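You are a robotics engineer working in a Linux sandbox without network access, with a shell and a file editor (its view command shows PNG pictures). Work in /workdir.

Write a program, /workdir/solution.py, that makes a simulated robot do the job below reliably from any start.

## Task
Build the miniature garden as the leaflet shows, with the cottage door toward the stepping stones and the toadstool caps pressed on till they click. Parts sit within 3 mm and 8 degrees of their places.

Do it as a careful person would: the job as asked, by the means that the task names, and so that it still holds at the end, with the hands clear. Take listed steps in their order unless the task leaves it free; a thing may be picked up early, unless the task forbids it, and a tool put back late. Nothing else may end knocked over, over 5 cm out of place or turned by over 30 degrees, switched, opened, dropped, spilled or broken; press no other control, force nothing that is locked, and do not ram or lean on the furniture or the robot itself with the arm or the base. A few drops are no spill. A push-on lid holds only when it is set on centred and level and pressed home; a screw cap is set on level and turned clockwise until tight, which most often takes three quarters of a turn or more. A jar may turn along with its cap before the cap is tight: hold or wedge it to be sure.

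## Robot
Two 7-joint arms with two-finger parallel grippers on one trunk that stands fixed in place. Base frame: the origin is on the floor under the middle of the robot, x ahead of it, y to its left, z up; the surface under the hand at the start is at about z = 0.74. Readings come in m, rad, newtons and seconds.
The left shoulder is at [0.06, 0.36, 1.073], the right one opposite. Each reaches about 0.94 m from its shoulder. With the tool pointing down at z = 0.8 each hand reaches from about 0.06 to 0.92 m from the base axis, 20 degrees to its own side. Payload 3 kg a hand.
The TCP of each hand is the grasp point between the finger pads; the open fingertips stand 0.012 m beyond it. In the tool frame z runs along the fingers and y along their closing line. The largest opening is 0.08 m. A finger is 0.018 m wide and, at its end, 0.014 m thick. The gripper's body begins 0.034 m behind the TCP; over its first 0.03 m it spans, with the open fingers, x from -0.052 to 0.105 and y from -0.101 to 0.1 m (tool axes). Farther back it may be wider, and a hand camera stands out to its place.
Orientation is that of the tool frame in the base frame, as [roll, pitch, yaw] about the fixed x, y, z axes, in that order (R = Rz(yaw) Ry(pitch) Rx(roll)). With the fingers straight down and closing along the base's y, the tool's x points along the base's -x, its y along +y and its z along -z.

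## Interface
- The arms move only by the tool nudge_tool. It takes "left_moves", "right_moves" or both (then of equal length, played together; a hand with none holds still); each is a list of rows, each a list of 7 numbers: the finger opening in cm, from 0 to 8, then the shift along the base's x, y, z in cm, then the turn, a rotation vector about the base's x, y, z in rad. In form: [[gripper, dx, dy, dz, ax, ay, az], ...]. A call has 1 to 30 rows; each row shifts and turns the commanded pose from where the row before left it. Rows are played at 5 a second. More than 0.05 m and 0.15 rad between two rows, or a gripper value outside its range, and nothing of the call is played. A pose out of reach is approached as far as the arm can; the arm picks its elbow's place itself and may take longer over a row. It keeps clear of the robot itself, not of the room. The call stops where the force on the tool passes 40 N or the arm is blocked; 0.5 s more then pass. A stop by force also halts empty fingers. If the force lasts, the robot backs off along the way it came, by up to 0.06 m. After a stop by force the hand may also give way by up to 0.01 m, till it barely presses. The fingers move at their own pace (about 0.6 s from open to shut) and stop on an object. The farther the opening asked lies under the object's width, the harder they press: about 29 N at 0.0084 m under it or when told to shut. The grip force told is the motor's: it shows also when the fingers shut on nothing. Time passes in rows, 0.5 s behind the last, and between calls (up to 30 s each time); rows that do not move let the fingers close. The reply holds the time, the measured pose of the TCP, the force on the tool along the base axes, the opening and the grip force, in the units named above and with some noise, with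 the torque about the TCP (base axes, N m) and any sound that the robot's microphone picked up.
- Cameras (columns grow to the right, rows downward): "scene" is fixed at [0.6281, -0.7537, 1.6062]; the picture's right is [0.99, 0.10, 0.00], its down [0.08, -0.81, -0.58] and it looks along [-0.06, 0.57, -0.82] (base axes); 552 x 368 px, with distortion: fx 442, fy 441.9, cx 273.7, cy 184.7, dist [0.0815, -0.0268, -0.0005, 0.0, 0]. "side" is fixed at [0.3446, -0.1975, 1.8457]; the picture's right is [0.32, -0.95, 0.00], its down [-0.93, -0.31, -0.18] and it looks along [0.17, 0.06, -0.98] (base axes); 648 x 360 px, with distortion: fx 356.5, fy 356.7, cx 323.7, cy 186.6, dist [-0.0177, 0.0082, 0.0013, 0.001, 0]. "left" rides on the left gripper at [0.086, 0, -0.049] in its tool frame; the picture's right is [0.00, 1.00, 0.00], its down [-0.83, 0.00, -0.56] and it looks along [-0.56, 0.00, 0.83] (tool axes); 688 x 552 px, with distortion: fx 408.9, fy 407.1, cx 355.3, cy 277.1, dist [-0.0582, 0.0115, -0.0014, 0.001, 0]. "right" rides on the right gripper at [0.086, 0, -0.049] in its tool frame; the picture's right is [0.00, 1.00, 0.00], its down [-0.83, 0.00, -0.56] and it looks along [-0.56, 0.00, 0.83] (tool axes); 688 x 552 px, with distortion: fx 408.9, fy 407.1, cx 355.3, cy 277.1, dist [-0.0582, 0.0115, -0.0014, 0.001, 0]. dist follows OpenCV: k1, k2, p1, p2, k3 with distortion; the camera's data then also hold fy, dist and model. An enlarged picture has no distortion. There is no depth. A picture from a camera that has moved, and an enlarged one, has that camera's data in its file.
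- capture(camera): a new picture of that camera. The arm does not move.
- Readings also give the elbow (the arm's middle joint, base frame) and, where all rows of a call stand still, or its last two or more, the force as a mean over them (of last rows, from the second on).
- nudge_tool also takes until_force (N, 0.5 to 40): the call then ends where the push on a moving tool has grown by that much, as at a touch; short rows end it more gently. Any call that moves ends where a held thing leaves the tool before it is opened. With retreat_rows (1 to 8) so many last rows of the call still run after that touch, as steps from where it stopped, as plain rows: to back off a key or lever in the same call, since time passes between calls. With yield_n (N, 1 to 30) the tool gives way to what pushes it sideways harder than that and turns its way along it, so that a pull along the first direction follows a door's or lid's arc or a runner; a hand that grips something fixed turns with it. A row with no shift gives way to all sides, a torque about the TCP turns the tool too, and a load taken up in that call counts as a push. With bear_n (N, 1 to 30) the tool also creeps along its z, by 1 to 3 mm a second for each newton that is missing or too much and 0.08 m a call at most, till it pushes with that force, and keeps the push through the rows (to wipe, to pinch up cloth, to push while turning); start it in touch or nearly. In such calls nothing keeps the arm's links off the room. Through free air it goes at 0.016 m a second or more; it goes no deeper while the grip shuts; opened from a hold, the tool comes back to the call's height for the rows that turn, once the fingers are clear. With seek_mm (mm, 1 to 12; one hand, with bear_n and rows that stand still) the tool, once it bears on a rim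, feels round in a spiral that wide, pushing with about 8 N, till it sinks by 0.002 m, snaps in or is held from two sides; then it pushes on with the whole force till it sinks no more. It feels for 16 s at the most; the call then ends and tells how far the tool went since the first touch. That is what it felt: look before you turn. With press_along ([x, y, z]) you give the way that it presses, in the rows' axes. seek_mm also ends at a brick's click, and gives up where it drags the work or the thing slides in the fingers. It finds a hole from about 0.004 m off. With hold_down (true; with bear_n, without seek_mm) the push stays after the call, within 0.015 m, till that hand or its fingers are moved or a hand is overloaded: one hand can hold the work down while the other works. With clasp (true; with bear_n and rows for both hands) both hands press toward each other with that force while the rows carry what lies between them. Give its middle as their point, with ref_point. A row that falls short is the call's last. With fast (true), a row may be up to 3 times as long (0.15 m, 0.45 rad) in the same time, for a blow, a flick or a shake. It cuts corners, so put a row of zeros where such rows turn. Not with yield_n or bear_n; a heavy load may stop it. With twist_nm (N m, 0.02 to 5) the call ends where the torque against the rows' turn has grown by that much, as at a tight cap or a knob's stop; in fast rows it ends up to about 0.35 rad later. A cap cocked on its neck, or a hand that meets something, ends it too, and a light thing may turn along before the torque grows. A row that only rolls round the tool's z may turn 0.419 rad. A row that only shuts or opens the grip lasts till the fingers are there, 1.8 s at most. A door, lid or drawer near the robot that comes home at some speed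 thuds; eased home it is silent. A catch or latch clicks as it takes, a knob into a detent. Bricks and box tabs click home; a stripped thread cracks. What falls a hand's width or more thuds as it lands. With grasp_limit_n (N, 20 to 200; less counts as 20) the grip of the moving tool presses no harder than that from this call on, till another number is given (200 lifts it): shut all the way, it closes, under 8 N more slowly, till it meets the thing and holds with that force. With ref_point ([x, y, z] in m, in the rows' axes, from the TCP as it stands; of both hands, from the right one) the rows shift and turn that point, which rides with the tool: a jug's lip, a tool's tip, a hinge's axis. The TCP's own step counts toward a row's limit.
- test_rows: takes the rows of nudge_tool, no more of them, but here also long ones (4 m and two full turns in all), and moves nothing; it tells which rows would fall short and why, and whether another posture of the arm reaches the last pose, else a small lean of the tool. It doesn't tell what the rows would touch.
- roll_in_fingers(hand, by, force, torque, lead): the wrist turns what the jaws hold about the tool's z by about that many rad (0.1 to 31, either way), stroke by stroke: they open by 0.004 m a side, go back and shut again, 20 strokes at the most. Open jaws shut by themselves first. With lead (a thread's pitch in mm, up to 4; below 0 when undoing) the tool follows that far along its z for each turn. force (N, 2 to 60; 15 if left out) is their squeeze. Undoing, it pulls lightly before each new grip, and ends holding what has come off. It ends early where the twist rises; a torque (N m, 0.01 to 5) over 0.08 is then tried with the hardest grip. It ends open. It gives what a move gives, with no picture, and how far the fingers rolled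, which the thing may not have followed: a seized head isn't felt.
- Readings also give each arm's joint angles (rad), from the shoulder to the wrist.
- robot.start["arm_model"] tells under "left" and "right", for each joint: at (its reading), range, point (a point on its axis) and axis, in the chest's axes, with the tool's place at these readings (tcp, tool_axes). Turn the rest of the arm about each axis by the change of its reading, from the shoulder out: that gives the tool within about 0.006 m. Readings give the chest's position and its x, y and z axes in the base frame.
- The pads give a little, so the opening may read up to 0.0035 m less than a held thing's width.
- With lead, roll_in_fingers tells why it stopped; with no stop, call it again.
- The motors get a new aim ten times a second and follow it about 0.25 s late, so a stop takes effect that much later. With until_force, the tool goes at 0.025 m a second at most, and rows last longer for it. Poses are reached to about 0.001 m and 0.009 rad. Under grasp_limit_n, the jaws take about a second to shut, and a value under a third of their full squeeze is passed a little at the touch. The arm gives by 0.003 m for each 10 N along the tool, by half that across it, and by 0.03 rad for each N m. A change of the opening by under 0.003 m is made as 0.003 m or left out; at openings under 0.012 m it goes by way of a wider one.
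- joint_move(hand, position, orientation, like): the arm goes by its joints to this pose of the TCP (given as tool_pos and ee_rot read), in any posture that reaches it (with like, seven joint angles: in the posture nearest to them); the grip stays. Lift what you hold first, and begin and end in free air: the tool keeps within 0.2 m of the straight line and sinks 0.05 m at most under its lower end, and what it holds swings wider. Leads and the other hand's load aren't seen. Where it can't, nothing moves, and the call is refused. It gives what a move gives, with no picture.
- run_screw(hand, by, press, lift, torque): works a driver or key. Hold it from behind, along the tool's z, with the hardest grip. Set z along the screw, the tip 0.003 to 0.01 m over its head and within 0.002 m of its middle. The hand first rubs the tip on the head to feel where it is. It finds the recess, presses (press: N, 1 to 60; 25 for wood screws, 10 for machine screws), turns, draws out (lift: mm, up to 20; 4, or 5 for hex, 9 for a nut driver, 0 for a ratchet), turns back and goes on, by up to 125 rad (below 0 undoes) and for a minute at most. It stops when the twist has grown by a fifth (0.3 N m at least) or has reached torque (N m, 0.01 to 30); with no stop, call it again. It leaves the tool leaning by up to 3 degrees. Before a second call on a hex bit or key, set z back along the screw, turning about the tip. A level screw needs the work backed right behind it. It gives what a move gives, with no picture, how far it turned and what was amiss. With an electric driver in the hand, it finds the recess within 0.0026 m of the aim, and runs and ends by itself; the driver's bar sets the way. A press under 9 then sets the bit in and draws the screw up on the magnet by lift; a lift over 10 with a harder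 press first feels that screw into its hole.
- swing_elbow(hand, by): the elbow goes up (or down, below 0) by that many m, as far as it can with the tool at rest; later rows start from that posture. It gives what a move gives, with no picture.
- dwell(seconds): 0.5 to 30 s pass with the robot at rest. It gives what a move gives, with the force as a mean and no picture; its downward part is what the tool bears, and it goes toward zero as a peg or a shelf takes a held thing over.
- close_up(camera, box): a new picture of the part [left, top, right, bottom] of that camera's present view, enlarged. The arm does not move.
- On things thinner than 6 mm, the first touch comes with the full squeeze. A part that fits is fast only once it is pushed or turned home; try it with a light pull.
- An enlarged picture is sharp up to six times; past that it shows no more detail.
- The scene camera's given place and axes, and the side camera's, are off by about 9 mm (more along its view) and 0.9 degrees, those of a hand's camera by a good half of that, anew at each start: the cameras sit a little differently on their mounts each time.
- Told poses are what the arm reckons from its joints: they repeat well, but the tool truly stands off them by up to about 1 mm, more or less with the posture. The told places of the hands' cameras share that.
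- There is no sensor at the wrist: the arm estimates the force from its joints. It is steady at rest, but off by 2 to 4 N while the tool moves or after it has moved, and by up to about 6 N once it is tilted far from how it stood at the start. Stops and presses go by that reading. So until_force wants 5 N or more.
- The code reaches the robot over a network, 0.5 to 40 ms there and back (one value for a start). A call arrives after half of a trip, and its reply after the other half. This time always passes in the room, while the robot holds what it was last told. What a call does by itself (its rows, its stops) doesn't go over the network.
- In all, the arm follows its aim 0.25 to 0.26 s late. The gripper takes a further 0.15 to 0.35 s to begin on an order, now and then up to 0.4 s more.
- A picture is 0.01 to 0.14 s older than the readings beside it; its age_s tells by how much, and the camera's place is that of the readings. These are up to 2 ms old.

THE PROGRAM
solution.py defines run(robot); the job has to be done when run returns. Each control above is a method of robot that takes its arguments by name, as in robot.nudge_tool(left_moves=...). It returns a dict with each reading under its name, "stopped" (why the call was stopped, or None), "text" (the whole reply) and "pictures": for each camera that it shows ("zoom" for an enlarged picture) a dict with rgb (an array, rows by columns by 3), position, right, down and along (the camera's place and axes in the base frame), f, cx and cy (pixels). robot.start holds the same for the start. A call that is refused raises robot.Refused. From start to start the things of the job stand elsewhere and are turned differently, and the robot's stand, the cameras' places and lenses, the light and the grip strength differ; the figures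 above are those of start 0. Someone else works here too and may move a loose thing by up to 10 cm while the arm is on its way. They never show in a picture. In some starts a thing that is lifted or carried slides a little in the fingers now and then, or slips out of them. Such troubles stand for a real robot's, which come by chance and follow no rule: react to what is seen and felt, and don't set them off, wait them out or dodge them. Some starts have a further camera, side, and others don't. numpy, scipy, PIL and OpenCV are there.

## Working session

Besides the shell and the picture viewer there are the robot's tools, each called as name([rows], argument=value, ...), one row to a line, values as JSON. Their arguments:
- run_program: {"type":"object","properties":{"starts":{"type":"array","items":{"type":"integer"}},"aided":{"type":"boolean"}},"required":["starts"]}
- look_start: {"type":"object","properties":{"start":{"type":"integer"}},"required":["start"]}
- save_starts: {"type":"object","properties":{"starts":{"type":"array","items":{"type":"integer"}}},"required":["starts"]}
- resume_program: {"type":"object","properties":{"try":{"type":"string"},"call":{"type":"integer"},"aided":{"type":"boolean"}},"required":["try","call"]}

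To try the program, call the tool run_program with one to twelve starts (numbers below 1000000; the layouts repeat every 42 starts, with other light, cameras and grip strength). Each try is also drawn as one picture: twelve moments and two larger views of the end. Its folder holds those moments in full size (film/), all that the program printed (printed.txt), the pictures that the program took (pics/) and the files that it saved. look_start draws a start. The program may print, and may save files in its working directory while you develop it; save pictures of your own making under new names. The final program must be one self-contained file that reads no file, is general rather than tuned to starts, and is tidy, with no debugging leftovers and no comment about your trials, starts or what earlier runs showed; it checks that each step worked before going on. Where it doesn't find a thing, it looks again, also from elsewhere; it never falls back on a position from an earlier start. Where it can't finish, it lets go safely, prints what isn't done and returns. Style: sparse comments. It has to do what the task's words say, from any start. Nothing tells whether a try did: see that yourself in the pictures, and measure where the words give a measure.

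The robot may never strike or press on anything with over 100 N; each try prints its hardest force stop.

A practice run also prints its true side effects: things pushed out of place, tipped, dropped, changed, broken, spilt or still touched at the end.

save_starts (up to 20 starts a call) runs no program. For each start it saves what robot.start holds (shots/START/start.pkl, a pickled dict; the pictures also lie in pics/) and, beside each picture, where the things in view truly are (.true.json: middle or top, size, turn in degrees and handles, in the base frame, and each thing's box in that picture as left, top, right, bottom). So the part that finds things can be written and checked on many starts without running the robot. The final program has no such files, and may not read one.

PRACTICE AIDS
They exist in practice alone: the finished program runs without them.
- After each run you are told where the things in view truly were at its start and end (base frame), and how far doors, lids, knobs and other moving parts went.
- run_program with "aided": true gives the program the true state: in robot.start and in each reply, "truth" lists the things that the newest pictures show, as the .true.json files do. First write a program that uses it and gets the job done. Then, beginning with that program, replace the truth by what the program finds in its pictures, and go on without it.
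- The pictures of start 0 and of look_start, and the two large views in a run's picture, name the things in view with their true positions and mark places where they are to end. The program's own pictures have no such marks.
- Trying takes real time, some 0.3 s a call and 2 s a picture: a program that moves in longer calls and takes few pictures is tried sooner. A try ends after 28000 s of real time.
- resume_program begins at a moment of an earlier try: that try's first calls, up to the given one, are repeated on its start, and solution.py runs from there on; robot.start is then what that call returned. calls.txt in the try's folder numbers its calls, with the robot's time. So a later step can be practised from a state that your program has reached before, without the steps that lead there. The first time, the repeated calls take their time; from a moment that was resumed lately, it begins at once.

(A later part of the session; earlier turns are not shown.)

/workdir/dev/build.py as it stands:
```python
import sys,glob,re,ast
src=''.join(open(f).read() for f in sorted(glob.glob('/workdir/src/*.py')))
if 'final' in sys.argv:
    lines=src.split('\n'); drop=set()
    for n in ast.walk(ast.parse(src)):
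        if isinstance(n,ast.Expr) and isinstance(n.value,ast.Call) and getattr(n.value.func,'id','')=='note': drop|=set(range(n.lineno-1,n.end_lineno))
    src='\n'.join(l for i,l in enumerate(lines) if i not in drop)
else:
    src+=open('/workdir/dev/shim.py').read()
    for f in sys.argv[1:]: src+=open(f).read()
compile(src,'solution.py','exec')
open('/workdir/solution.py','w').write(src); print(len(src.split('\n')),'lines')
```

View /tmp/v.png

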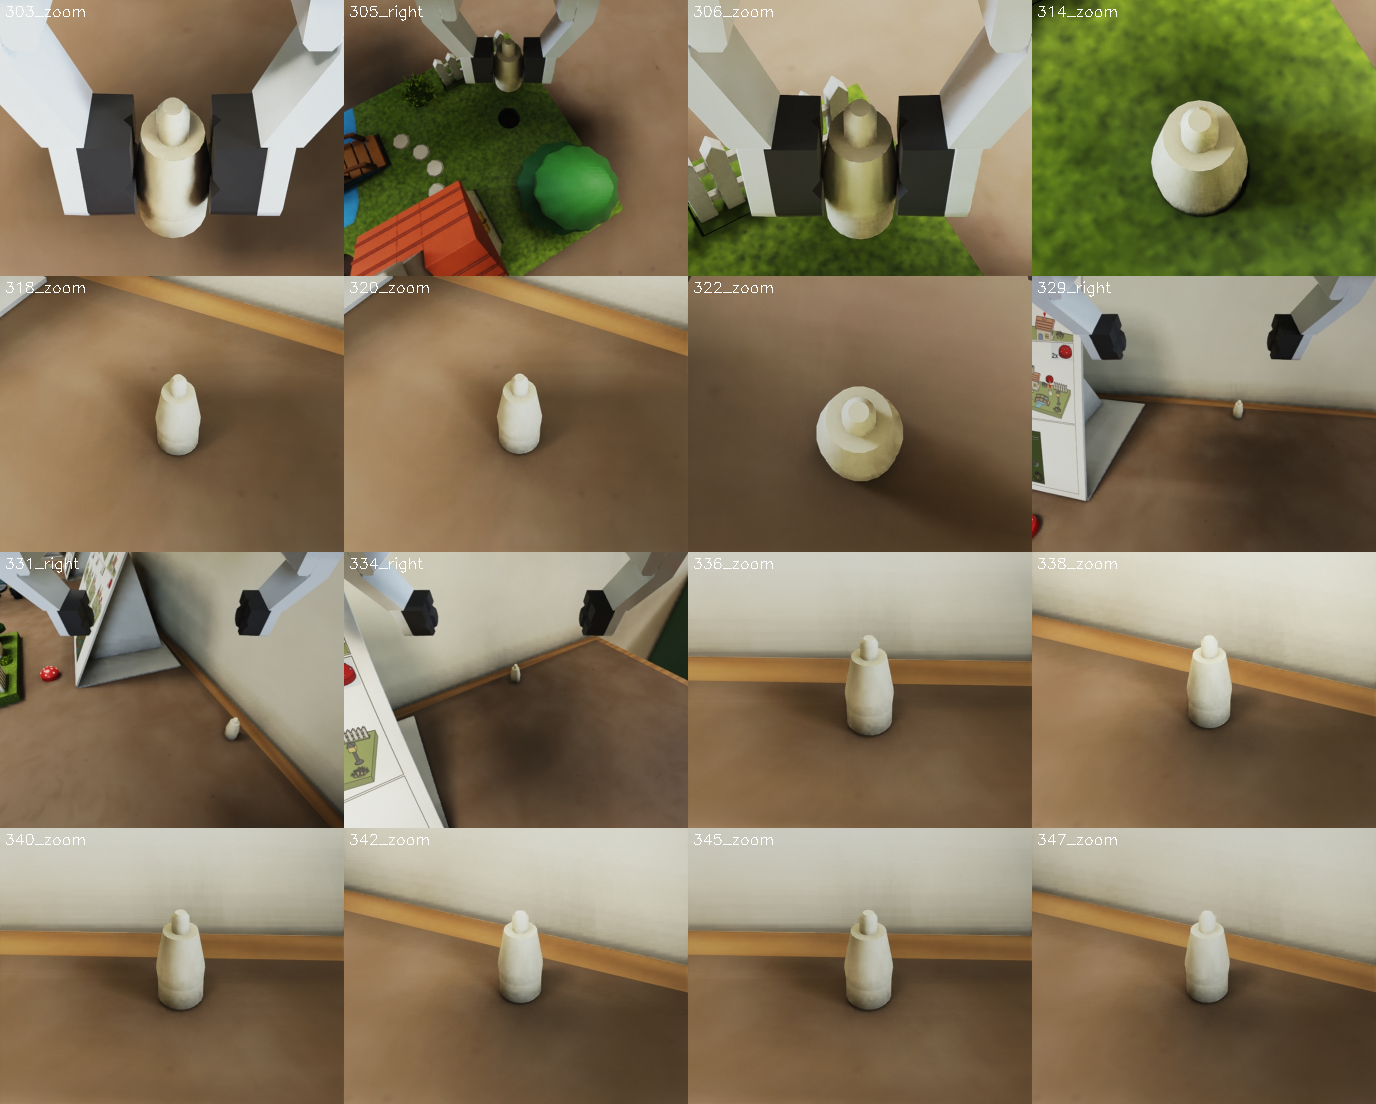

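```bash
cd /workdir; python3 dev/build.py; cd dev; timeout 200 python3 t_far5.py "range(0,10)" | cut -c1-150
```

```text
2255 lines
0 fir trunk        side  1 reach 857 lx 85 gap 21 wall 109 yaw 50 G margin 12 variant 5 2
1 cottage          side -1 reach 820 lx 85 gap 86 wall 131 yaw 164 G margin 18 variant 0 0
2 lower fir tier   side  1 reach 849 lx 37 gap 47 wall 158 yaw -155 G margin 18 variant 0 0
3 cottage roof     side  1 reach 824 lx 87 gap 58 wall 131 yaw 64 G margin 18 variant 0 0
4 fir top          side  1 reach 887 lx 75 gap 84 wall 129 yaw 70 G margin 18 variant 0 1
5 chimney          side -1 reach 819 lx 77 gap 52 wall 131 yaw 18 P margin 18 variant 0 | push 0 h 21 pitch 27 cam -1 cost 2.2 total 2.2 32
6 lamp post        side -1 reach 854 lx 86 gap 70 wall 97 yaw 49 G margin 18 variant 5 1
7 footbridge       side -1 reach 823 lx 93 gap 93 wall 133 yaw -108 G margin 18 variant 4 1
8 picket fence     side -1 reach 824 lx 78 gap 54 wall 129 yaw 149 G margin 18 variant 2 1
9 picket fence     side  1 reach 883 lx 142 gap 64 wall 67 yaw 10 P margin 18 variant 0 | push 0 h 35 pitch 36 cam -1 cost 8.0 total 8.5 25
```

run_program(starts=[22,64,106,68], aided=true)

```text
start 22: the program ran to its end; ended at 709 s after 352 calls; force stops 0; side effects: none; picture: runs/026_start22/film.png
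truly, at the start (base frame, m): garden base middle [0.425, 0.153, 0.752], turned -29.0 degrees; cottage middle [0.646, 0.5, 0.766], turned 83.0 degrees; footbridge middle [0.429, -0.081, 0.758], turned -22.0 degrees; picket fence middle [0.765, -0.081, 0.758], turned -42.0 degrees; picket fence middle [0.722, -0.015, 0.758], turned 131.0 degrees; fir trunk middle [0.63, 0.334, 0.774], turned -65.0 degrees; toadstool stem middle [0.592, -0.291, 0.757], turned 39.0 degrees; toadstool stem middle [0.733, 0.078, 0.757], turned -170.0 degrees; lamp post middle [0.71, 0.402, 0.773], turned -92.0 degrees; cottage roof middle [0.415, 0.478, 0.755], turned -97.0 degrees; chimney middle [0.694, 0.253, 0.759], turned 48.0 degrees; lower fir tier middle [0.466, 0.378, 0.752], turned 138.0 degrees; fir top middle [0.746, 0.333, 0.761], turned 98.0 degrees; toadstool cap middle [0.62, -0.057, 0.749], turned -87.0 degrees; toadstool cap middle [0.638, 0.031, 0.749], turned -179.0 degrees
truly, at the end (base frame, m): garden base middle [0.425, 0.153, 0.752], turned -29.0 degrees; cottage middle [0.427, 0.198, 0.776], turned -29.0 degrees; footbridge middle [0.436, 0.101, 0.768], turned -29.0 degrees; picket fence middle [0.316, 0.137, 0.768], turned -29.0 degrees; picket fence middle [0.537, 0.166, 0.768], turned -29.0 degrees; fir trunk middle [0.364, 0.237, 0.784], turned -79.0 degrees; toadstool stem middle [0.337, 0.184, 0.767], turned 175.0 degrees; lamp post middle [0.506, 0.085, 0.783], turned -119.0 degrees; cottage roof middle [0.427, 0.198, 0.81], turned 151.0 degrees; chimney middle [0.427, 0.198, 0.829], turned 61.0 degrees; lower fir tier middle [0.365, 0.237, 0.792], turned 111.0 degrees; fir top middle [0.364, 0.237, 0.825], turned 81.0 degrees; toadstool cap middle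 [0.487, 0.144, 0.788], turned -19.0 degrees; toadstool cap middle [0.337, 0.184, 0.788], turned 167.0 degrees; plant cup middle [0.635, 0.602, 0.773], turned -90.0 degrees; spout middle [0.56, 0.595, 0.754], turned -90.0 degrees
The garden is built.
VERDICT ok 0 [1.11 0.   0.  ]
real time 1193 cpu 201

start 64: the program ran to its end; ended at 920 s after 442 calls; force stops 0; side effects: none; picture: runs/026_start64/film.png
truly, at the start (base frame, m): garden base middle [0.425, 0.153, 0.752], turned -29.0 degrees; cottage middle [0.646, 0.5, 0.766], turned 83.0 degrees; footbridge middle [0.429, -0.081, 0.758], turned -22.0 degrees; picket fence middle [0.765, -0.081, 0.758], turned -42.0 degrees; picket fence middle [0.722, -0.015, 0.758], turned 131.0 degrees; fir trunk middle [0.63, 0.334, 0.774], turned -65.0 degrees; toadstool stem middle [0.592, -0.291, 0.757], turned 39.0 degrees; toadstool stem middle [0.733, 0.078, 0.757], turned -170.0 degrees; lamp post middle [0.71, 0.402, 0.773], turned -92.0 degrees; cottage roof middle [0.415, 0.478, 0.755], turned -97.0 degrees; chimney middle [0.694, 0.253, 0.759], turned 48.0 degrees; lower fir tier middle [0.466, 0.378, 0.752], turned 138.0 degrees; fir top middle [0.746, 0.333, 0.761], turned 98.0 degrees; toadstool cap middle [0.62, -0.057, 0.749], turned -87.0 degrees; toadstool cap middle [0.638, 0.031, 0.749], turned -179.0 degrees; spout middle [0.56, 0.595, 0.754], turned -90.0 degrees
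truly, at the end (base frame, m): garden base middle [0.425, 0.153, 0.752], turned -29.0 degrees; cottage middle [0.427, 0.197, 0.776], turned -29.0 degrees; footbridge middle [0.436, 0.1, 0.768], turned -29.0 degrees; picket fence middle [0.317, 0.138, 0.768], turned -29.0 degrees; picket fence middle [0.537, 0.166, 0.768], turned -29.0 degrees; fir trunk middle [0.364, 0.238, 0.784], turned -79.0 degrees; toadstool stem middle [0.337, 0.184, 0.767], turned 180.0 degrees; lamp post middle [0.506, 0.085, 0.783], turned -118.0 degrees; cottage roof middle [0.428, 0.197, 0.81], turned -29.0 degrees; chimney middle [0.428, 0.197, 0.829], turned 61.0 degrees; lower fir tier middle [0.364, 0.238, 0.792], turned -178.0 degrees; fir top middle [0.364, 0.238, 0.825], turned 81.0 degrees; toadstool cap middle [0.337, 0.184, 0.788], turned -96.0 degrees; toadstool cap middle [0.487, 0.145, 0.788], turned -120.0 degrees; plant cup middle [0.635, 0.602, 0.773], turned -90.0 degrees; spout middle [0.56, 0.595, 0.754], turned -90.0 degrees
Trying again: the left arm was stopped: stopped in row 4 (left hand): the held thing left the tool; the commanded pose is now the measured one.
Trying again: the right arm was stopped: stopped in row 4 (right hand): the held thing left the tool; the commanded pose is now the measured one.
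The garden is built.
VERDICT ok 0 [1.29 0.   1.  ]
real time 1469 cpu 244

start 106: the program ran to its end; ended at 714 s after 374 calls; force stops 0; side effects: none; picture: runs/026_start106/film.png
truly, at the start (base frame, m): garden base middle [0.425, 0.153, 0.752], turned -29.0 degrees; cottage middle [0.646, 0.5, 0.766], turned 83.0 degrees; footbridge middle [0.429, -0.081, 0.758], turned -22.0 degrees; picket fence middle [0.765, -0.081, 0.758], turned -42.0 degrees; picket fence middle [0.722, -0.015, 0.758], turned 131.0 degrees; fir trunk middle [0.63, 0.334, 0.774], turned -65.0 degrees; toadstool stem middle [0.592, -0.291, 0.757], turned 39.0 degrees; toadstool stem middle [0.733, 0.078, 0.757], turned -170.0 degrees; lamp post middle [0.71, 0.402, 0.773], turned -92.0 degrees; cottage roof middle [0.415, 0.478, 0.755], turned -97.0 degrees; chimney middle [0.694, 0.253, 0.759], turned 48.0 degrees; lower fir tier middle [0.466, 0.378, 0.752], turned 138.0 degrees; fir top middle [0.746, 0.333, 0.761], turned 98.0 degrees; toadstool cap middle [0.62, -0.057, 0.749], turned -87.0 degrees; toadstool cap middle [0.638, 0.031, 0.749], turned -179.0 degrees; leaflet middle [0.906, 0.115, 0.873], turned -90.0 degrees
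truly, at the end (base frame, m): garden base middle [0.425, 0.153, 0.752], turned -29.0 degrees; cottage middle [0.426, 0.197, 0.776], turned -29.0 degrees; footbridge middle [0.437, 0.101, 0.768], turned -29.0 degrees; picket fence middle [0.316, 0.137, 0.768], turned -29.0 degrees; picket fence middle [0.537, 0.167, 0.768], turned -29.0 degrees; fir trunk middle [0.364, 0.237, 0.784], turned -79.0 degrees; toadstool stem middle [0.486, 0.144, 0.767], turned -162.0 degrees; toadstool stem middle [0.337, 0.184, 0.767], turned -179.0 degrees; lamp post middle [0.507, 0.085, 0.783], turned -119.0 degrees; cottage roof middle [0.426, 0.197, 0.81], turned -29.0 degrees; chimney middle [0.426, 0.197, 0.829], turned 61.0 degrees; lower fir tier middle [0.364, 0.236, 0.792], turned 111.0 degrees; fir top middle [0.363, 0.237, 0.825], turned 81.0 degrees; toadstool cap middle [0.486, 0.144, 0.788], turned -27.0 degrees; toadstool cap middle [0.337, 0.184, 0.788], turned 167.0 degrees; plant cup middle [0.635, 0.602, 0.773], turned -90.0 degrees
Trying again: the left arm was stopped: stopped in row 6 (left hand): the held thing left the tool; the commanded pose is now the measured one.
The garden is built.
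VERDICT ok 0 [2.02 0.   0.  ]
real time 1178 cpu 159

start 68: the program ran to its end; ended at 713 s after 348 calls; force stops 0; side effects: none; picture: runs/026_start68/film.png
truly, at the start (base frame, m): garden base middle [0.421, -0.084, 0.752], turned -162.0 degrees; cottage middle [0.669, 0.079, 0.766], turned -11.0 degrees; footbridge middle [0.687, -0.124, 0.758], turned -71.0 degrees; picket fence middle [0.768, -0.055, 0.758], turned 27.0 degrees; picket fence middle [0.655, -0.328, 0.758], turned 36.0 degrees; fir trunk middle [0.52, 0.103, 0.774], turned -128.0 degrees; toadstool stem middle [0.81, -0.316, 0.757], turned 178.0 degrees; toadstool stem middle [0.572, -0.291, 0.757], turned -153.0 degrees; lamp post middle [0.647, 0.183, 0.773], turned -123.0 degrees; cottage roof middle [0.429, 0.249, 0.755], turned -174.0 degrees; chimney middle [0.736, 0.265, 0.759], turned -146.0 degrees; lower fir tier middle [0.523, 0.301, 0.752], turned 101.0 degrees; fir top middle [0.648, -0.026, 0.761], turned -91.0 degrees; toadstool cap middle [0.475, -0.273, 0.749], turned 65.0 degrees; toadstool cap middle [0.663, -0.227, 0.749], turned -55.0 degrees; plant cup middle [0.635, 0.452, 0.773], turned -90.0 degrees
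truly, at the end (base frame, m): garden base middle [0.421, -0.084, 0.752], turned -162.0 degrees; cottage middle [0.453, -0.116, 0.776], turned -162.0 degrees; footbridge middle [0.374, -0.057, 0.768], turned 18.0 degrees; picket fence middle [0.354, -0.176, 0.768], turned -162.0 degrees; picket fence middle [0.484, 0.005, 0.768], turned 18.0 degrees; fir trunk middle [0.524, -0.098, 0.784], turned -145.0 degrees; toadstool stem middle [0.373, -0.123, 0.767], turned 36.0 degrees; toadstool stem middle [0.504, -0.042, 0.767], turned -85.0 degrees; lamp post middle [0.315, -0.098, 0.783], turned -162.0 degrees; cottage roof middle [0.452, -0.116, 0.81], turned -162.0 degrees; chimney middle [0.452, -0.116, 0.829], turned -162.0 degrees; lower fir tier middle [0.523, -0.097, 0.792], turned 79.0 degrees; fir top middle [0.524, -0.098, 0.825], turned -62.0 degrees; toadstool cap middle [0.373, -0.123, 0.788], turned 93.0 degrees; toadstool cap middle [0.504, -0.042, 0.788], turned 8.0 degrees; plant cup middle [0.635, 0.452, 0.773], turned -90.0 degrees
The garden is built.
VERDICT ok 0 [1.51 0.   0.  ]
real time 1148 cpu 149
```

```bash
cd /workdir; python3 dev/build.py final; python3 dev/lint.py; wc solution.py; ls; ls runs 2>/dev/null | tail -5
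```

```text
2160 lines
attrs never read set()
long lines [] False []
  2159  14324 113064 solution.py
dev
pics
runs
shots
solution.py
src
start0
025_start22
026_start106
026_start22
026_start64
026_start68
```

run_program(starts=[31,32,33,34,35,36,37,38,39,40,41])

```text
start 31: the program ran to its end; ended at 921 s after 435 calls; force stops 0; side effects: none; picture: runs/027_start31/film.png
truly, at the start (base frame, m): garden base middle [0.668, -0.159, 0.752], turned -91.0 degrees; cottage middle [0.66, 0.189, 0.766], turned 95.0 degrees; footbridge middle [0.491, -0.137, 0.758], turned -99.0 degrees; picket fence middle [0.516, -0.294, 0.758], turned 2.0 degrees; picket fence middle [0.399, -0.322, 0.758], turned -56.0 degrees; fir trunk middle [0.683, 0.075, 0.774], turned -126.0 degrees; toadstool stem middle [0.783, -0.358, 0.757], turned -140.0 degrees; toadstool stem middle [0.662, -0.338, 0.757], turned 101.0 degrees; lamp post middle [0.71, 0.181, 0.773], turned -68.0 degrees; cottage roof middle [0.748, 0.059, 0.755], turned 23.0 degrees; chimney middle [0.567, 0.159, 0.759], turned 94.0 degrees; lower fir tier middle [0.787, 0.279, 0.752], turned 152.0 degrees; fir top middle [0.801, -0.111, 0.761], turned -118.0 degrees; toadstool cap middle [0.725, -0.414, 0.749], turned -16.0 degrees; toadstool cap middle [0.7, -0.484, 0.749], turned 96.0 degrees; spout middle [0.61, 0.345, 0.754], turned -90.0 degrees
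truly, at the end (base frame, m): garden base middle [0.668, -0.159, 0.752], turned -91.0 degrees; cottage middle [0.709, -0.139, 0.776], turned -91.0 degrees; footbridge middle [0.627, -0.192, 0.768], turned -91.0 degrees; picket fence middle [0.732, -0.252, 0.768], turned 89.0 degrees; picket fence middle [0.605, -0.069, 0.768], turned 89.0 degrees; fir trunk middle [0.716, -0.066, 0.784], turned -132.0 degrees; toadstool stem middle [0.655, -0.067, 0.767], turned -73.0 degrees; toadstool stem middle [0.689, -0.218, 0.767], turned 175.0 degrees; lamp post middle [0.646, -0.263, 0.783], turned -1.0 degrees; cottage roof middle [0.71, -0.139, 0.81], turned -91.0 degrees; chimney middle [0.71, -0.139, 0.829], turned 179.0 degrees; lower fir tier middle [0.716, -0.066, 0.792], turned 80.0 degrees; fir top middle [0.717, -0.066, 0.825], turned -171.0 degrees; toadstool cap middle [0.689, -0.218, 0.788], turned 16.0 degrees; toadstool cap middle [0.655, -0.067, 0.788], turned 61.0 degrees; largest slate middle [0.59, 0.535, 0.745], turned -90.0 degrees
Trying again: the right arm was stopped: stopped in row 6 (right hand): the held thing left the tool; the commanded pose is now the measured one.
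The garden is built.

start 32: the program ran to its end; ended at 890 s after 411 calls; force stops 0; side effects: none; picture: runs/027_start32/film.png
truly, at the start (base frame, m): garden base middle [0.596, -0.167, 0.752], turned -82.0 degrees; cottage middle [0.419, -0.052, 0.766], turned 115.0 degrees; footbridge middle [0.754, -0.127, 0.758], turned 154.0 degrees; picket fence middle [0.615, -0.562, 0.758], turned 121.0 degrees; picket fence middle [0.384, -0.249, 0.758], turned -34.0 degrees; fir trunk middle [0.68, 0.05, 0.774], turned -100.0 degrees; toadstool stem middle [0.773, -0.289, 0.757], turned 70.0 degrees; toadstool stem middle [0.882, -0.421, 0.757], turned 11.0 degrees; lamp post middle [0.697, 0.149, 0.773], turned -109.0 degrees; cottage roof middle [0.749, -0.029, 0.755], turned 120.0 degrees; chimney middle [0.612, 0.293, 0.759], turned 143.0 degrees; lower fir tier middle [0.781, 0.255, 0.752], turned -151.0 degrees; fir top middle [0.63, 0.113, 0.761], turned -84.0 degrees; toadstool cap middle [0.571, -0.483, 0.749], turned 0.0 degrees; toadstool cap middle [0.746, -0.209, 0.749], turned 176.0 degrees; leaflet middle [0.914, -0.13, 0.873], turned -90.0 degrees
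truly, at the end (base frame, m): garden base middle [0.596, -0.167, 0.752], turned -82.0 degrees; cottage middle [0.633, -0.142, 0.776], turned -81.0 degrees; footbridge middle [0.561, -0.208, 0.768], turned 98.0 degrees; picket fence middle [0.518, -0.09, 0.768], turned -82.0 degrees; picket fence middle [0.674, -0.248, 0.768], turned -82.0 degrees; toadstool stem middle [0.567, -0.078, 0.767], turned 32.0 degrees; toadstool stem middle [0.626, -0.222, 0.767], turned 49.0 degrees; lamp post middle [0.591, -0.273, 0.783], turned -82.0 degrees; cottage roof middle [0.633, -0.142, 0.81], turned -81.0 degrees; chimney middle [0.633, -0.142, 0.829], turned 99.0 degrees; lower fir tier middle [0.627, -0.069, 0.792], turned -151.0 degrees; fir top middle [0.628, -0.068, 0.825], turned -162.0 degrees; toadstool cap middle [0.567, -0.078, 0.788], turned -18.0 degrees; toadstool cap middle [0.626, -0.222, 0.788], turned -156.0 degrees; middle slate middle [0.623, 0.55, 0.745], turned -90.0 degrees; largest slate middle [0.54, 0.535, 0.745], turned -90.0 degrees
Trying again: the right arm was stopped: stopped in row 19 (right hand): the held thing left the tool; the commanded pose is now the measured one.
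Trying again: the left arm was stopped: stopped in row 16 (left hand): the held thing left the tool; the commanded pose is now the measured one.
The garden is built.

start 33: the program ran to its end; ended at 754 s after 368 calls; force stops 0; side effects: none; picture: runs/027_start33/film.png
truly, at the start (base frame, m): garden base middle [0.586, -0.182, 0.752], turned 178.0 degrees; cottage middle [0.79, -0.079, 0.766], turned 68.0 degrees; footbridge middle [0.58, -0.541, 0.758], turned -63.0 degrees; picket fence middle [0.483, -0.374, 0.758], turned 3.0 degrees; picket fence middle [0.718, -0.449, 0.758], turned -144.0 degrees; fir trunk middle [0.675, -0.039, 0.774], turned -120.0 degrees; toadstool stem middle [0.634, -0.485, 0.757], turned 148.0 degrees; toadstool stem middle [0.655, -0.548, 0.757], turned 139.0 degrees; lamp post middle [0.787, 0.001, 0.773], turned -86.0 degrees; cottage roof middle [0.843, 0.094, 0.755], turned 59.0 degrees; chimney middle [0.674, 0.013, 0.759], turned -123.0 degrees; lower fir tier middle [0.591, 0.009, 0.752], turned -119.0 degrees; fir top middle [0.672, 0.08, 0.761], turned -109.0 degrees; toadstool cap middle [0.773, -0.298, 0.749], turned -10.0 degrees; toadstool cap middle [0.792, -0.403, 0.749], turned -11.0 degrees; spout middle [0.61, 0.295, 0.754], turned -90.0 degrees
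truly, at the end (base frame, m): garden base middle [0.586, -0.182, 0.752], turned 178.0 degrees; cottage middle [0.604, -0.222, 0.776], turned 178.0 degrees; footbridge middle [0.552, -0.141, 0.768], turned 178.0 degrees; picket fence middle [0.491, -0.244, 0.768], turned -3.0 degrees; picket fence middle [0.676, -0.119, 0.768], turned 178.0 degrees; fir trunk middle [0.678, -0.23, 0.784], turned -137.0 degrees; toadstool stem middle [0.679, -0.17, 0.767], turned -145.0 degrees; toadstool stem middle [0.528, -0.202, 0.767], turned 101.0 degrees; lamp post middle [0.483, -0.157, 0.783], turned -2.0 degrees; cottage roof middle [0.604, -0.222, 0.81], turned -2.0 degrees; chimney middle [0.604, -0.221, 0.829], turned 178.0 degrees; lower fir tier middle [0.678, -0.23, 0.792], turned -153.0 degrees; fir top middle [0.678, -0.229, 0.825], turned -173.0 degrees; toadstool cap middle [0.679, -0.17, 0.788], turned 42.0 degrees; toadstool cap middle [0.527, -0.202, 0.788], turned 7.0 degrees; largest slate middle [0.59, 0.485, 0.745], turned -90.0 degrees
The garden is built.

start 34: the program ran to its end; ended at 842 s after 295 calls; force stops 0; side effects: none; picture: runs/027_start34/film.png
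truly, at the start (base frame, m): garden base middle [0.5, -0.281, 0.752], turned -1.0 degrees; cottage middle [0.724, 0.19, 0.766], turned 57.0 degrees; footbridge middle [0.905, -0.434, 0.758], turned 10.0 degrees; picket fence middle [0.514, -0.48, 0.758], turned 101.0 degrees; picket fence middle [0.807, -0.395, 0.758], turned 96.0 degrees; fir trunk middle [0.703, -0.037, 0.774], turned -55.0 degrees; toadstool stem middle [0.677, -0.144, 0.757], turned 169.0 degrees; toadstool stem middle [0.505, -0.077, 0.757], turned 66.0 degrees; lamp post middle [0.667, 0.171, 0.773], turned -96.0 degrees; cottage roof middle [0.567, 0.058, 0.755], turned 125.0 degrees; chimney middle [0.684, 0.113, 0.759], turned 71.0 degrees; lower fir tier middle [0.861, 0.206, 0.752], turned -154.0 degrees; fir top middle [0.597, 0.175, 0.761], turned 144.0 degrees; toadstool cap middle [0.779, -0.508, 0.749], turned 24.0 degrees; toadstool cap middle [0.684, -0.415, 0.749], turned -113.0 degrees; spout middle [0.61, 0.345, 0.754], turned -90.0 degrees
truly, at the end (base frame, m): garden base middle [0.5, -0.281, 0.752], turned -1.0 degrees; cottage middle [0.481, -0.241, 0.776], turned -1.0 degrees; footbridge middle [0.963, -0.599, 0.758], turned -2.0 degrees; picket fence middle [0.514, -0.48, 0.758], turned 101.0 degrees; picket fence middle [0.807, -0.395, 0.758], turned 96.0 degrees; fir trunk middle [0.407, -0.235, 0.784], turned -76.0 degrees; toadstool stem middle [0.677, -0.144, 0.757], turned 169.0 degrees; toadstool stem middle [0.505, -0.077, 0.757], turned 66.0 degrees; lamp post middle [0.604, -0.303, 0.783], turned -1.0 degrees; cottage roof middle [0.48, -0.241, 0.81], turned -1.0 degrees; chimney middle [0.48, -0.241, 0.829], turned 179.0 degrees; lower fir tier middle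 [0.407, -0.235, 0.792], turned 177.0 degrees; fir top middle [0.407, -0.235, 0.825], turned 169.0 degrees; toadstool cap middle [0.779, -0.508, 0.749], turned 24.0 degrees; toadstool cap middle [0.684, -0.415, 0.749], turned -113.0 degrees; largest slate middle [0.59, 0.535, 0.745], turned -90.0 degrees
Trying again: the left arm was stopped: stopped in row 12 (left hand): the held thing left the tool; the commanded pose is now the measured one.
Trying again: the cottage was not gripped well.
Trying again: the right arm was stopped: stopped in row 5 (right hand): the held thing left the tool; the commanded pose is now the measured one.
Trying again: the footbridge was not gripped well.
Trying again: the footbridge cannot be grasped.
Trying again: the footbridge cannot be grasped.
Trying again: the footbridge cannot be grasped.
Trying again: the footbridge cannot be grasped.
Trying again: the footbridge cannot be grasped.
Trying again: the footbridge cannot be grasped.
Trying again: the footbridge cannot be grasped.
Trying again: the footbridge cannot be grasped.
Trying again: the footbridge cannot be grasped.
Trying again: the footbridge cannot be grasped.
Trying again: the footbridge cannot be grasped.
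Trying again: the footbridge cannot be grasped.
Trying again: the footbridge cannot be grasped.
Trying again: the footbridge cannot be grasped.
Stopped: too many attempts have failed.
Not done: footbridge, picket fence, picket fence, toadstool stem, toadstool stem, toadstool cap, toadstool cap

start 35: the program ran to its end; ended at 956 s after 446 calls; force stops 0; side effects: none; picture: runs/027_start35/film.png
truly, at the start (base frame, m): garden base middle [0.709, -0.011, 0.752], turned -180.0 degrees; cottage middle [0.673, 0.184, 0.766], turned 13.0 degrees; footbridge middle [0.52, -0.167, 0.758], turned 39.0 degrees; picket fence middle [0.907, -0.308, 0.758], turned -144.0 degrees; picket fence middle [0.75, -0.371, 0.758], turned 138.0 degrees; fir trunk middle [0.75, 0.19, 0.774], turned -62.0 degrees; toadstool stem middle [0.664, -0.314, 0.757], turned -75.0 degrees; toadstool stem middle [0.687, -0.158, 0.757], turned 127.0 degrees; lamp post middle [0.767, 0.141, 0.773], turned -59.0 degrees; cottage roof middle [0.785, 0.3, 0.755], turned -131.0 degrees; chimney middle [0.617, 0.155, 0.759], turned 3.0 degrees; lower fir tier middle [0.511, 0.079, 0.752], turned -39.0 degrees; fir top middle [0.878, -0.069, 0.761], turned 71.0 degrees; toadstool cap middle [0.808, -0.193, 0.749], turned 138.0 degrees; toadstool cap middle [0.437, -0.126, 0.749], turned -120.0 degrees; spout middle [0.66, 0.445, 0.754], turned -90.0 degrees
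truly, at the end (base frame, m): garden base middle [0.709, -0.011, 0.752], turned 180.0 degrees; cottage middle [0.729, -0.051, 0.776], turned 180.0 degrees; footbridge middle [0.674, 0.029, 0.768], turned -180.0 degrees; picket fence middle [0.618, -0.077, 0.768], turned 0.0 degrees; picket fence middle [0.797, 0.054, 0.768], turned -180.0 degrees; fir trunk middle [0.803, -0.055, 0.784], turned -51.0 degrees; toadstool stem middle [0.651, -0.033, 0.767], turned -99.0 degrees; toadstool stem middle [0.802, 0.004, 0.767], turned 124.0 degrees; lamp post middle [0.605, 0.009, 0.783], turned 0.0 degrees; cottage roof middle [0.73, -0.051, 0.81], turned 180.0 degrees; chimney middle [0.73, -0.051, 0.829], turned -1.0 degrees; lower fir tier middle [0.803, -0.055, 0.792], turned 11.0 degrees; fir top middle [0.802, -0.056, 0.825], turned -140.0 degrees; toadstool cap middle [0.651, -0.033, 0.788], turned 127.0 degrees; toadstool cap middle [0.802, 0.004, 0.788], turned -75.0 degrees; smallest slate middle [0.645, 0.515, 0.745], turned -90.0 degrees
Trying again: the lower fir tier is not where it was.
The garden is built.

start 36: the program ran to its end; ended at 1175 s after 498 calls; force stops 0; side effects: none; picture: runs/027_start36/film.png
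truly, at the start (base frame, m): garden base middle [0.564, -0.175, 0.752], turned -94.0 degrees; cottage middle [0.649, 0.085, 0.766], turned -164.0 degrees; footbridge middle [0.717, -0.33, 0.758], turned -9.0 degrees; picket fence middle [0.932, -0.431, 0.758], turned 2.0 degrees; picket fence middle [0.863, -0.468, 0.758], turned -105.0 degrees; fir trunk middle [0.728, -0.083, 0.774], turned -98.0 degrees; toadstool stem middle [0.63, -0.404, 0.757], turned -169.0 degrees; toadstool stem middle [0.7, -0.173, 0.757], turned -16.0 degrees; lamp post middle [0.626, 0.004, 0.773], turned -90.0 degrees; cottage roof middle [0.43, 0.158, 0.755], turned 76.0 degrees; chimney middle [0.513, 0.216, 0.759], turned -45.0 degrees; lower fir tier middle [0.785, 0.189, 0.752], turned -143.0 degrees; fir top middle [0.561, 0.049, 0.761], turned -59.0 degrees; toadstool cap middle [0.539, -0.379, 0.749], turned -170.0 degrees; toadstool cap middle [0.433, -0.409, 0.749], turned 130.0 degrees; largest slate middle [0.54, 0.485, 0.745], turned -90.0 degrees
truly, at the end (base frame, m): garden base middle [0.564, -0.175, 0.752], turned -94.0 degrees; cottage middle [0.605, -0.158, 0.776], turned -95.0 degrees; footbridge middle [0.521, -0.207, 0.768], turned 86.0 degrees; picket fence middle [0.623, -0.272, 0.768], turned 85.0 degrees; picket fence middle [0.505, -0.082, 0.768], turned 86.0 degrees; fir trunk middle [0.616, -0.085, 0.784], turned -92.0 degrees; toadstool stem middle [0.581, -0.235, 0.767], turned 137.0 degrees; toadstool stem middle [0.556, -0.082, 0.767], turned 114.0 degrees; lamp post middle [0.536, -0.277, 0.783], turned -95.0 degrees; cottage roof middle [0.605, -0.158, 0.81], turned -94.0 degrees; chimney middle [0.605, -0.158, 0.829], turned -4.0 degrees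; lower fir tier middle [0.617, -0.085, 0.792], turned -164.0 degrees; fir top middle [0.616, -0.085, 0.825], turned -44.0 degrees; toadstool cap middle [0.556, -0.082, 0.788], turned 170.0 degrees; toadstool cap middle [0.581, -0.235, 0.788], turned 171.0 degrees; middle slate middle [0.623, 0.5, 0.745], turned -90.0 degrees
Trying again: the picket fence has shifted in the hand.
Trying again: the right arm was stopped: stopped in row 5 (right hand): the held thing left the tool; the commanded pose is now the measured one.
The garden is built.

start 37: the program ran to its end; ended at 760 s after 372 calls; force stops 0; side effects: none; picture: runs/027_start37/film.png
truly, at the start (base frame, m): garden base middle [0.655, -0.03, 0.752], turned -90.0 degrees; cottage middle [0.445, -0.162, 0.766], turned 29.0 degrees; footbridge middle [0.579, -0.206, 0.758], turned 158.0 degrees; picket fence middle [0.857, -0.313, 0.758], turned -57.0 degrees; picket fence middle [0.701, -0.225, 0.758], turned 85.0 degrees; fir trunk middle [0.699, 0.128, 0.774], turned -81.0 degrees; toadstool stem middle [0.802, 0.04, 0.757], turned -41.0 degrees; toadstool stem middle [0.724, -0.292, 0.757], turned -104.0 degrees; lamp post middle [0.799, 0.101, 0.773], turned -77.0 degrees; cottage roof middle [0.513, 0.078, 0.755], turned 91.0 degrees; chimney middle [0.784, 0.186, 0.759], turned -87.0 degrees; lower fir tier middle [0.6, 0.21, 0.752], turned -73.0 degrees; fir top middle [0.771, 0.325, 0.761], turned 88.0 degrees; toadstool cap middle [0.619, -0.275, 0.749], turned -180.0 degrees; toadstool cap middle [0.761, -0.426, 0.749], turned 16.0 degrees; spout middle [0.61, 0.445, 0.754], turned -90.0 degrees
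truly, at the end (base frame, m): garden base middle [0.655, -0.03, 0.752], turned -90.0 degrees; cottage middle [0.695, -0.01, 0.776], turned -90.0 degrees; footbridge middle [0.615, -0.065, 0.768], turned -90.0 degrees; picket fence middle [0.72, -0.122, 0.768], turned 90.0 degrees; picket fence middle [0.589, 0.058, 0.768], turned 90.0 degrees; fir trunk middle [0.7, 0.063, 0.784], turned -79.0 degrees; toadstool stem middle [0.678, -0.088, 0.767], turned -51.0 degrees; toadstool stem middle [0.64, 0.062, 0.767], turned -148.0 degrees; lamp post middle [0.635, -0.134, 0.783], turned -90.0 degrees; cottage roof middle [0.696, -0.011, 0.81], turned 90.0 degrees; chimney middle [0.696, -0.01, 0.829], turned -90.0 degrees; lower fir tier middle [0.7, 0.063, 0.792], turned -98.0 degrees; fir top middle [0.701, 0.064, 0.825], turned 40.0 degrees; toadstool cap middle [0.678, -0.088, 0.788], turned -160.0 degrees; toadstool cap middle [0.64, 0.062, 0.788], turned -18.0 degrees; plant cup middle [0.685, 0.452, 0.773], turned -90.0 degrees
The garden is built.

start 38: the program ran to its end; ended at 1144 s after 491 calls; force stops 0; side effects: none; picture: runs/027_start38/film.png
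truly, at the start (base frame, m): garden base middle [0.428, 0.008, 0.752], turned 163.0 degrees; cottage middle [0.531, 0.379, 0.766], turned 133.0 degrees; footbridge middle [0.436, -0.163, 0.758], turned 159.0 degrees; picket fence middle [0.7, -0.14, 0.758], turned -138.0 degrees; picket fence middle [0.63, -0.042, 0.758], turned -155.0 degrees; fir trunk middle [0.646, 0.146, 0.774], turned -58.0 degrees; toadstool stem middle [0.643, -0.313, 0.757], turned 154.0 degrees; toadstool stem middle [0.675, -0.27, 0.757], turned 15.0 degrees; lamp post middle [0.724, 0.271, 0.773], turned -104.0 degrees; cottage roof middle [0.694, 0.375, 0.755], turned -13.0 degrees; chimney middle [0.542, 0.307, 0.759], turned -166.0 degrees; lower fir tier middle [0.563, 0.176, 0.752], turned -76.0 degrees; fir top middle [0.54, 0.255, 0.761], turned 35.0 degrees; toadstool cap middle [0.632, -0.408, 0.749], turned -22.0 degrees; toadstool cap middle [0.811, -0.265, 0.749], turned 135.0 degrees; spout middle [0.56, 0.495, 0.754], turned -90.0 degrees
truly, at the end (base frame, m): garden base middle [0.428, 0.008, 0.752], turned 163.0 degrees; cottage middle [0.436, -0.037, 0.776], turned 163.0 degrees; footbridge middle [0.406, 0.056, 0.768], turned 163.0 degrees; picket fence middle [0.532, 0.046, 0.768], turned -17.0 degrees; picket fence middle [0.321, -0.029, 0.768], turned -17.0 degrees; lamp post middle [0.335, 0.057, 0.783], turned 163.0 degrees; cottage roof middle [0.436, -0.037, 0.81], turned 163.0 degrees; chimney middle [0.436, -0.038, 0.829], turned 164.0 degrees; lower fir tier middle [0.505, -0.063, 0.792], turned -86.0 degrees; fir top middle [0.505, -0.063, 0.825], turned 83.0 degrees; toadstool cap middle [0.521, -0.005, 0.788], turned 30.0 degrees; toadstool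 cap middle [0.366, 0.004, 0.788], turned 129.0 degrees; plant cup middle [0.635, 0.502, 0.773], turned -90.0 degrees; small slate middle [0.62, 0.59, 0.745], turned -90.0 degrees; spout middle [0.56, 0.495, 0.754], turned -90.0 degrees; smallest slate middle [0.545, 0.565, 0.745], turned -90.0 degrees
Trying again: the right arm was stopped: stopped in row 11 (right hand): the held thing left the tool; the commanded pose is now the measured one.
Trying again: the right arm was stopped: stopped in row 7 (right hand): the force on the tool changed by as much as was asked; the commanded pose now lies on the row's line, as far along as the tool got.
The garden is built.

start 39: the program ran to its end; ended at 801 s after 382 calls; force stops 0; side effects: none; picture: runs/027_start39/film.png
truly, at the start (base frame, m): garden base middle [0.542, -0.034, 0.752], turned -131.0 degrees; cottage middle [0.65, 0.231, 0.766], turned 166.0 degrees; footbridge middle [0.744, -0.271, 0.758], turned 180.0 degrees; picket fence middle [0.494, -0.247, 0.758], turned -158.0 degrees; picket fence middle [0.763, 0.011, 0.758], turned -141.0 degrees; fir trunk middle [0.768, 0.163, 0.774], turned -120.0 degrees; toadstool stem middle [0.861, -0.372, 0.757], turned 63.0 degrees; toadstool stem middle [0.713, -0.213, 0.757], turned 164.0 degrees; lamp post middle [0.78, 0.238, 0.773], turned -86.0 degrees; cottage roof middle [0.816, 0.296, 0.755], turned -156.0 degrees; chimney middle [0.722, 0.343, 0.759], turned -109.0 degrees; lower fir tier middle [0.48, 0.22, 0.752], turned -15.0 degrees; fir top middle [0.759, 0.107, 0.761], turned -171.0 degrees; toadstool cap middle [0.915, -0.282, 0.749], turned 128.0 degrees; toadstool cap middle [0.603, -0.256, 0.749], turned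 134.0 degrees; plant cup middle [0.685, 0.452, 0.773], turned -90.0 degrees
truly, at the end (base frame, m): garden base middle [0.542, -0.034, 0.752], turned -131.0 degrees; cottage middle [0.585, -0.044, 0.776], turned -130.0 degrees; footbridge middle [0.488, -0.034, 0.768], turned -131.0 degrees; picket fence middle [0.549, 0.076, 0.768], turned 49.0 degrees; picket fence middle [0.532, -0.146, 0.768], turned 49.0 degrees; fir trunk middle [0.638, 0.008, 0.784], turned -135.0 degrees; toadstool stem middle [0.521, -0.092, 0.767], turned 68.0 degrees; toadstool stem middle [0.591, 0.045, 0.767], turned -96.0 degrees; lamp post middle [0.459, -0.1, 0.783], turned -131.0 degrees; cottage roof middle [0.585, -0.045, 0.81], turned -130.0 degrees; chimney middle [0.585, -0.044, 0.829], turned 50.0 degrees; lower fir tier middle [0.637, 0.008, 0.792], turned -40.0 degrees; fir top middle [0.638, 0.008, 0.825], turned 119.0 degrees; toadstool cap middle [0.521, -0.092, 0.788], turned -158.0 degrees; toadstool cap middle [0.591, 0.045, 0.788], turned -126.0 degrees; plant cup middle [0.685, 0.452, 0.773], turned -90.0 degrees
Trying again: the right arm was stopped: stopped in row 5 (right hand): the held thing left the tool; the commanded pose is now the measured one.
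The garden is built.

start 40: the program ran to its end; ended at 712 s after 357 calls; force stops 0; side effects: none; picture: runs/027_start40/film.png
truly, at the start (base frame, m): garden base middle [0.484, -0.039, 0.752], turned 175.0 degrees; cottage middle [0.77, -0.085, 0.766], turned -22.0 degrees; footbridge middle [0.683, -0.064, 0.758], turned -136.0 degrees; picket fence middle [0.752, -0.22, 0.758], turned -104.0 degrees; picket fence middle [0.447, -0.203, 0.758], turned -87.0 degrees; fir trunk middle [0.674, 0.125, 0.774], turned -114.0 degrees; toadstool stem middle [0.574, -0.313, 0.757], turned 58.0 degrees; toadstool stem middle [0.787, -0.385, 0.757], turned -26.0 degrees; lamp post middle [0.716, 0.166, 0.773], turned -108.0 degrees; cottage roof middle [0.522, 0.31, 0.755], turned 22.0 degrees; chimney middle [0.587, 0.271, 0.759], turned 17.0 degrees; lower fir tier middle [0.723, 0.261, 0.752], turned 98.0 degrees; fir top middle [0.664, -0.138, 0.761], turned 58.0 degrees; toadstool cap middle [0.7, -0.345, 0.749], turned 85.0 degrees; toadstool cap middle [0.88, -0.348, 0.749], turned 38.0 degrees; plant cup middle [0.635, 0.402, 0.773], turned -90.0 degrees
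truly, at the end (base frame, m): garden base middle [0.484, -0.039, 0.752], turned 175.0 degrees; cottage middle [0.501, -0.081, 0.776], turned 175.0 degrees; footbridge middle [0.453, 0.004, 0.768], turned 175.0 degrees; picket fence middle [0.578, 0.02, 0.768], turned -5.0 degrees; picket fence middle [0.386, -0.096, 0.768], turned -4.0 degrees; fir trunk middle [0.574, -0.092, 0.784], turned -134.0 degrees; toadstool stem middle [0.577, -0.032, 0.767], turned 15.0 degrees; toadstool stem middle [0.425, -0.056, 0.767], turned 159.0 degrees; lamp post middle [0.383, -0.01, 0.783], turned -95.0 degrees; cottage roof middle [0.5, -0.081, 0.81], turned -5.0 degrees; chimney middle [0.5, -0.081, 0.829], turned -5.0 degrees; lower fir tier middle [0.574, -0.093, 0.792], turned 97.0 degrees; fir top middle [0.574, -0.093, 0.825], turned 95.0 degrees; toadstool cap middle [0.577, -0.032, 0.788], turned 137.0 degrees; toadstool cap middle [0.425, -0.056, 0.788], turned 127.0 degrees; middle slate middle [0.623, 0.6, 0.745], turned -90.0 degrees
Trying again: the cottage is not where it was.
The garden is built.

start 41: the program ran to its end; ended at 1734 s after 608 calls; force stops 0; side effects: none; picture: runs/027_start41/film.png
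truly, at the start (base frame, m): garden base middle [0.791, -0.091, 0.752], turned 84.0 degrees; cottage middle [0.548, -0.076, 0.766], turned 156.0 degrees; footbridge middle [0.874, -0.295, 0.758], turned -130.0 degrees; picket fence middle [0.644, -0.094, 0.758], turned -75.0 degrees; picket fence middle [0.601, -0.273, 0.758], turned 56.0 degrees; fir trunk middle [0.714, 0.179, 0.774], turned -86.0 degrees; toadstool stem middle [0.819, -0.358, 0.757], turned -67.0 degrees; toadstool stem middle [0.783, -0.43, 0.757], turned 2.0 degrees; lamp post middle [0.795, 0.228, 0.773], turned -100.0 degrees; cottage roof middle [0.639, 0.126, 0.755], turned 103.0 degrees; chimney middle [0.455, 0.031, 0.759], turned 176.0 degrees; lower fir tier middle [0.799, 0.316, 0.752], turned -91.0 degrees; fir top middle [0.607, 0.239, 0.761], turned 19.0 degrees; toadstool cap middle [0.898, -0.402, 0.749], turned 64.0 degrees; toadstool cap middle [0.756, -0.31, 0.749], turned 61.0 degrees; spout middle [0.66, 0.445, 0.754], turned -90.0 degrees
truly, at the end (base frame, m): garden base middle [0.791, -0.091, 0.752], turned 84.0 degrees; cottage middle [0.749, -0.108, 0.776], turned 84.0 degrees; footbridge middle [0.51, 0.011, 0.758], turned -96.0 degrees; picket fence middle [0.644, -0.094, 0.758], turned -75.0 degrees; picket fence middle [0.601, -0.273, 0.758], turned 56.0 degrees; fir trunk middle [0.737, -0.18, 0.784], turned -132.0 degrees; toadstool stem middle [0.819, -0.358, 0.757], turned -67.0 degrees; toadstool stem middle [0.783, -0.43, 0.757], turned 2.0 degrees; lamp post middle [0.821, 0.01, 0.783], turned -95.0 degrees; cottage roof middle [0.75, -0.107, 0.81], turned 84.0 degrees; chimney middle [0.75, -0.107, 0.829], turned 174.0 degrees; lower fir tier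 middle [0.737, -0.18, 0.792], turned -65.0 degrees; fir top middle [0.737, -0.181, 0.825], turned 5.0 degrees; toadstool cap middle [0.898, -0.402, 0.749], turned 64.0 degrees; toadstool cap middle [0.756, -0.31, 0.749], turned 61.0 degrees; smallest slate middle [0.645, 0.515, 0.745], turned -90.0 degrees
Stopped: too many attempts have failed.
Not done: footbridge, picket fence, picket fence, toadstool stem, toadstool stem, toadstool cap, toadstool cap
```

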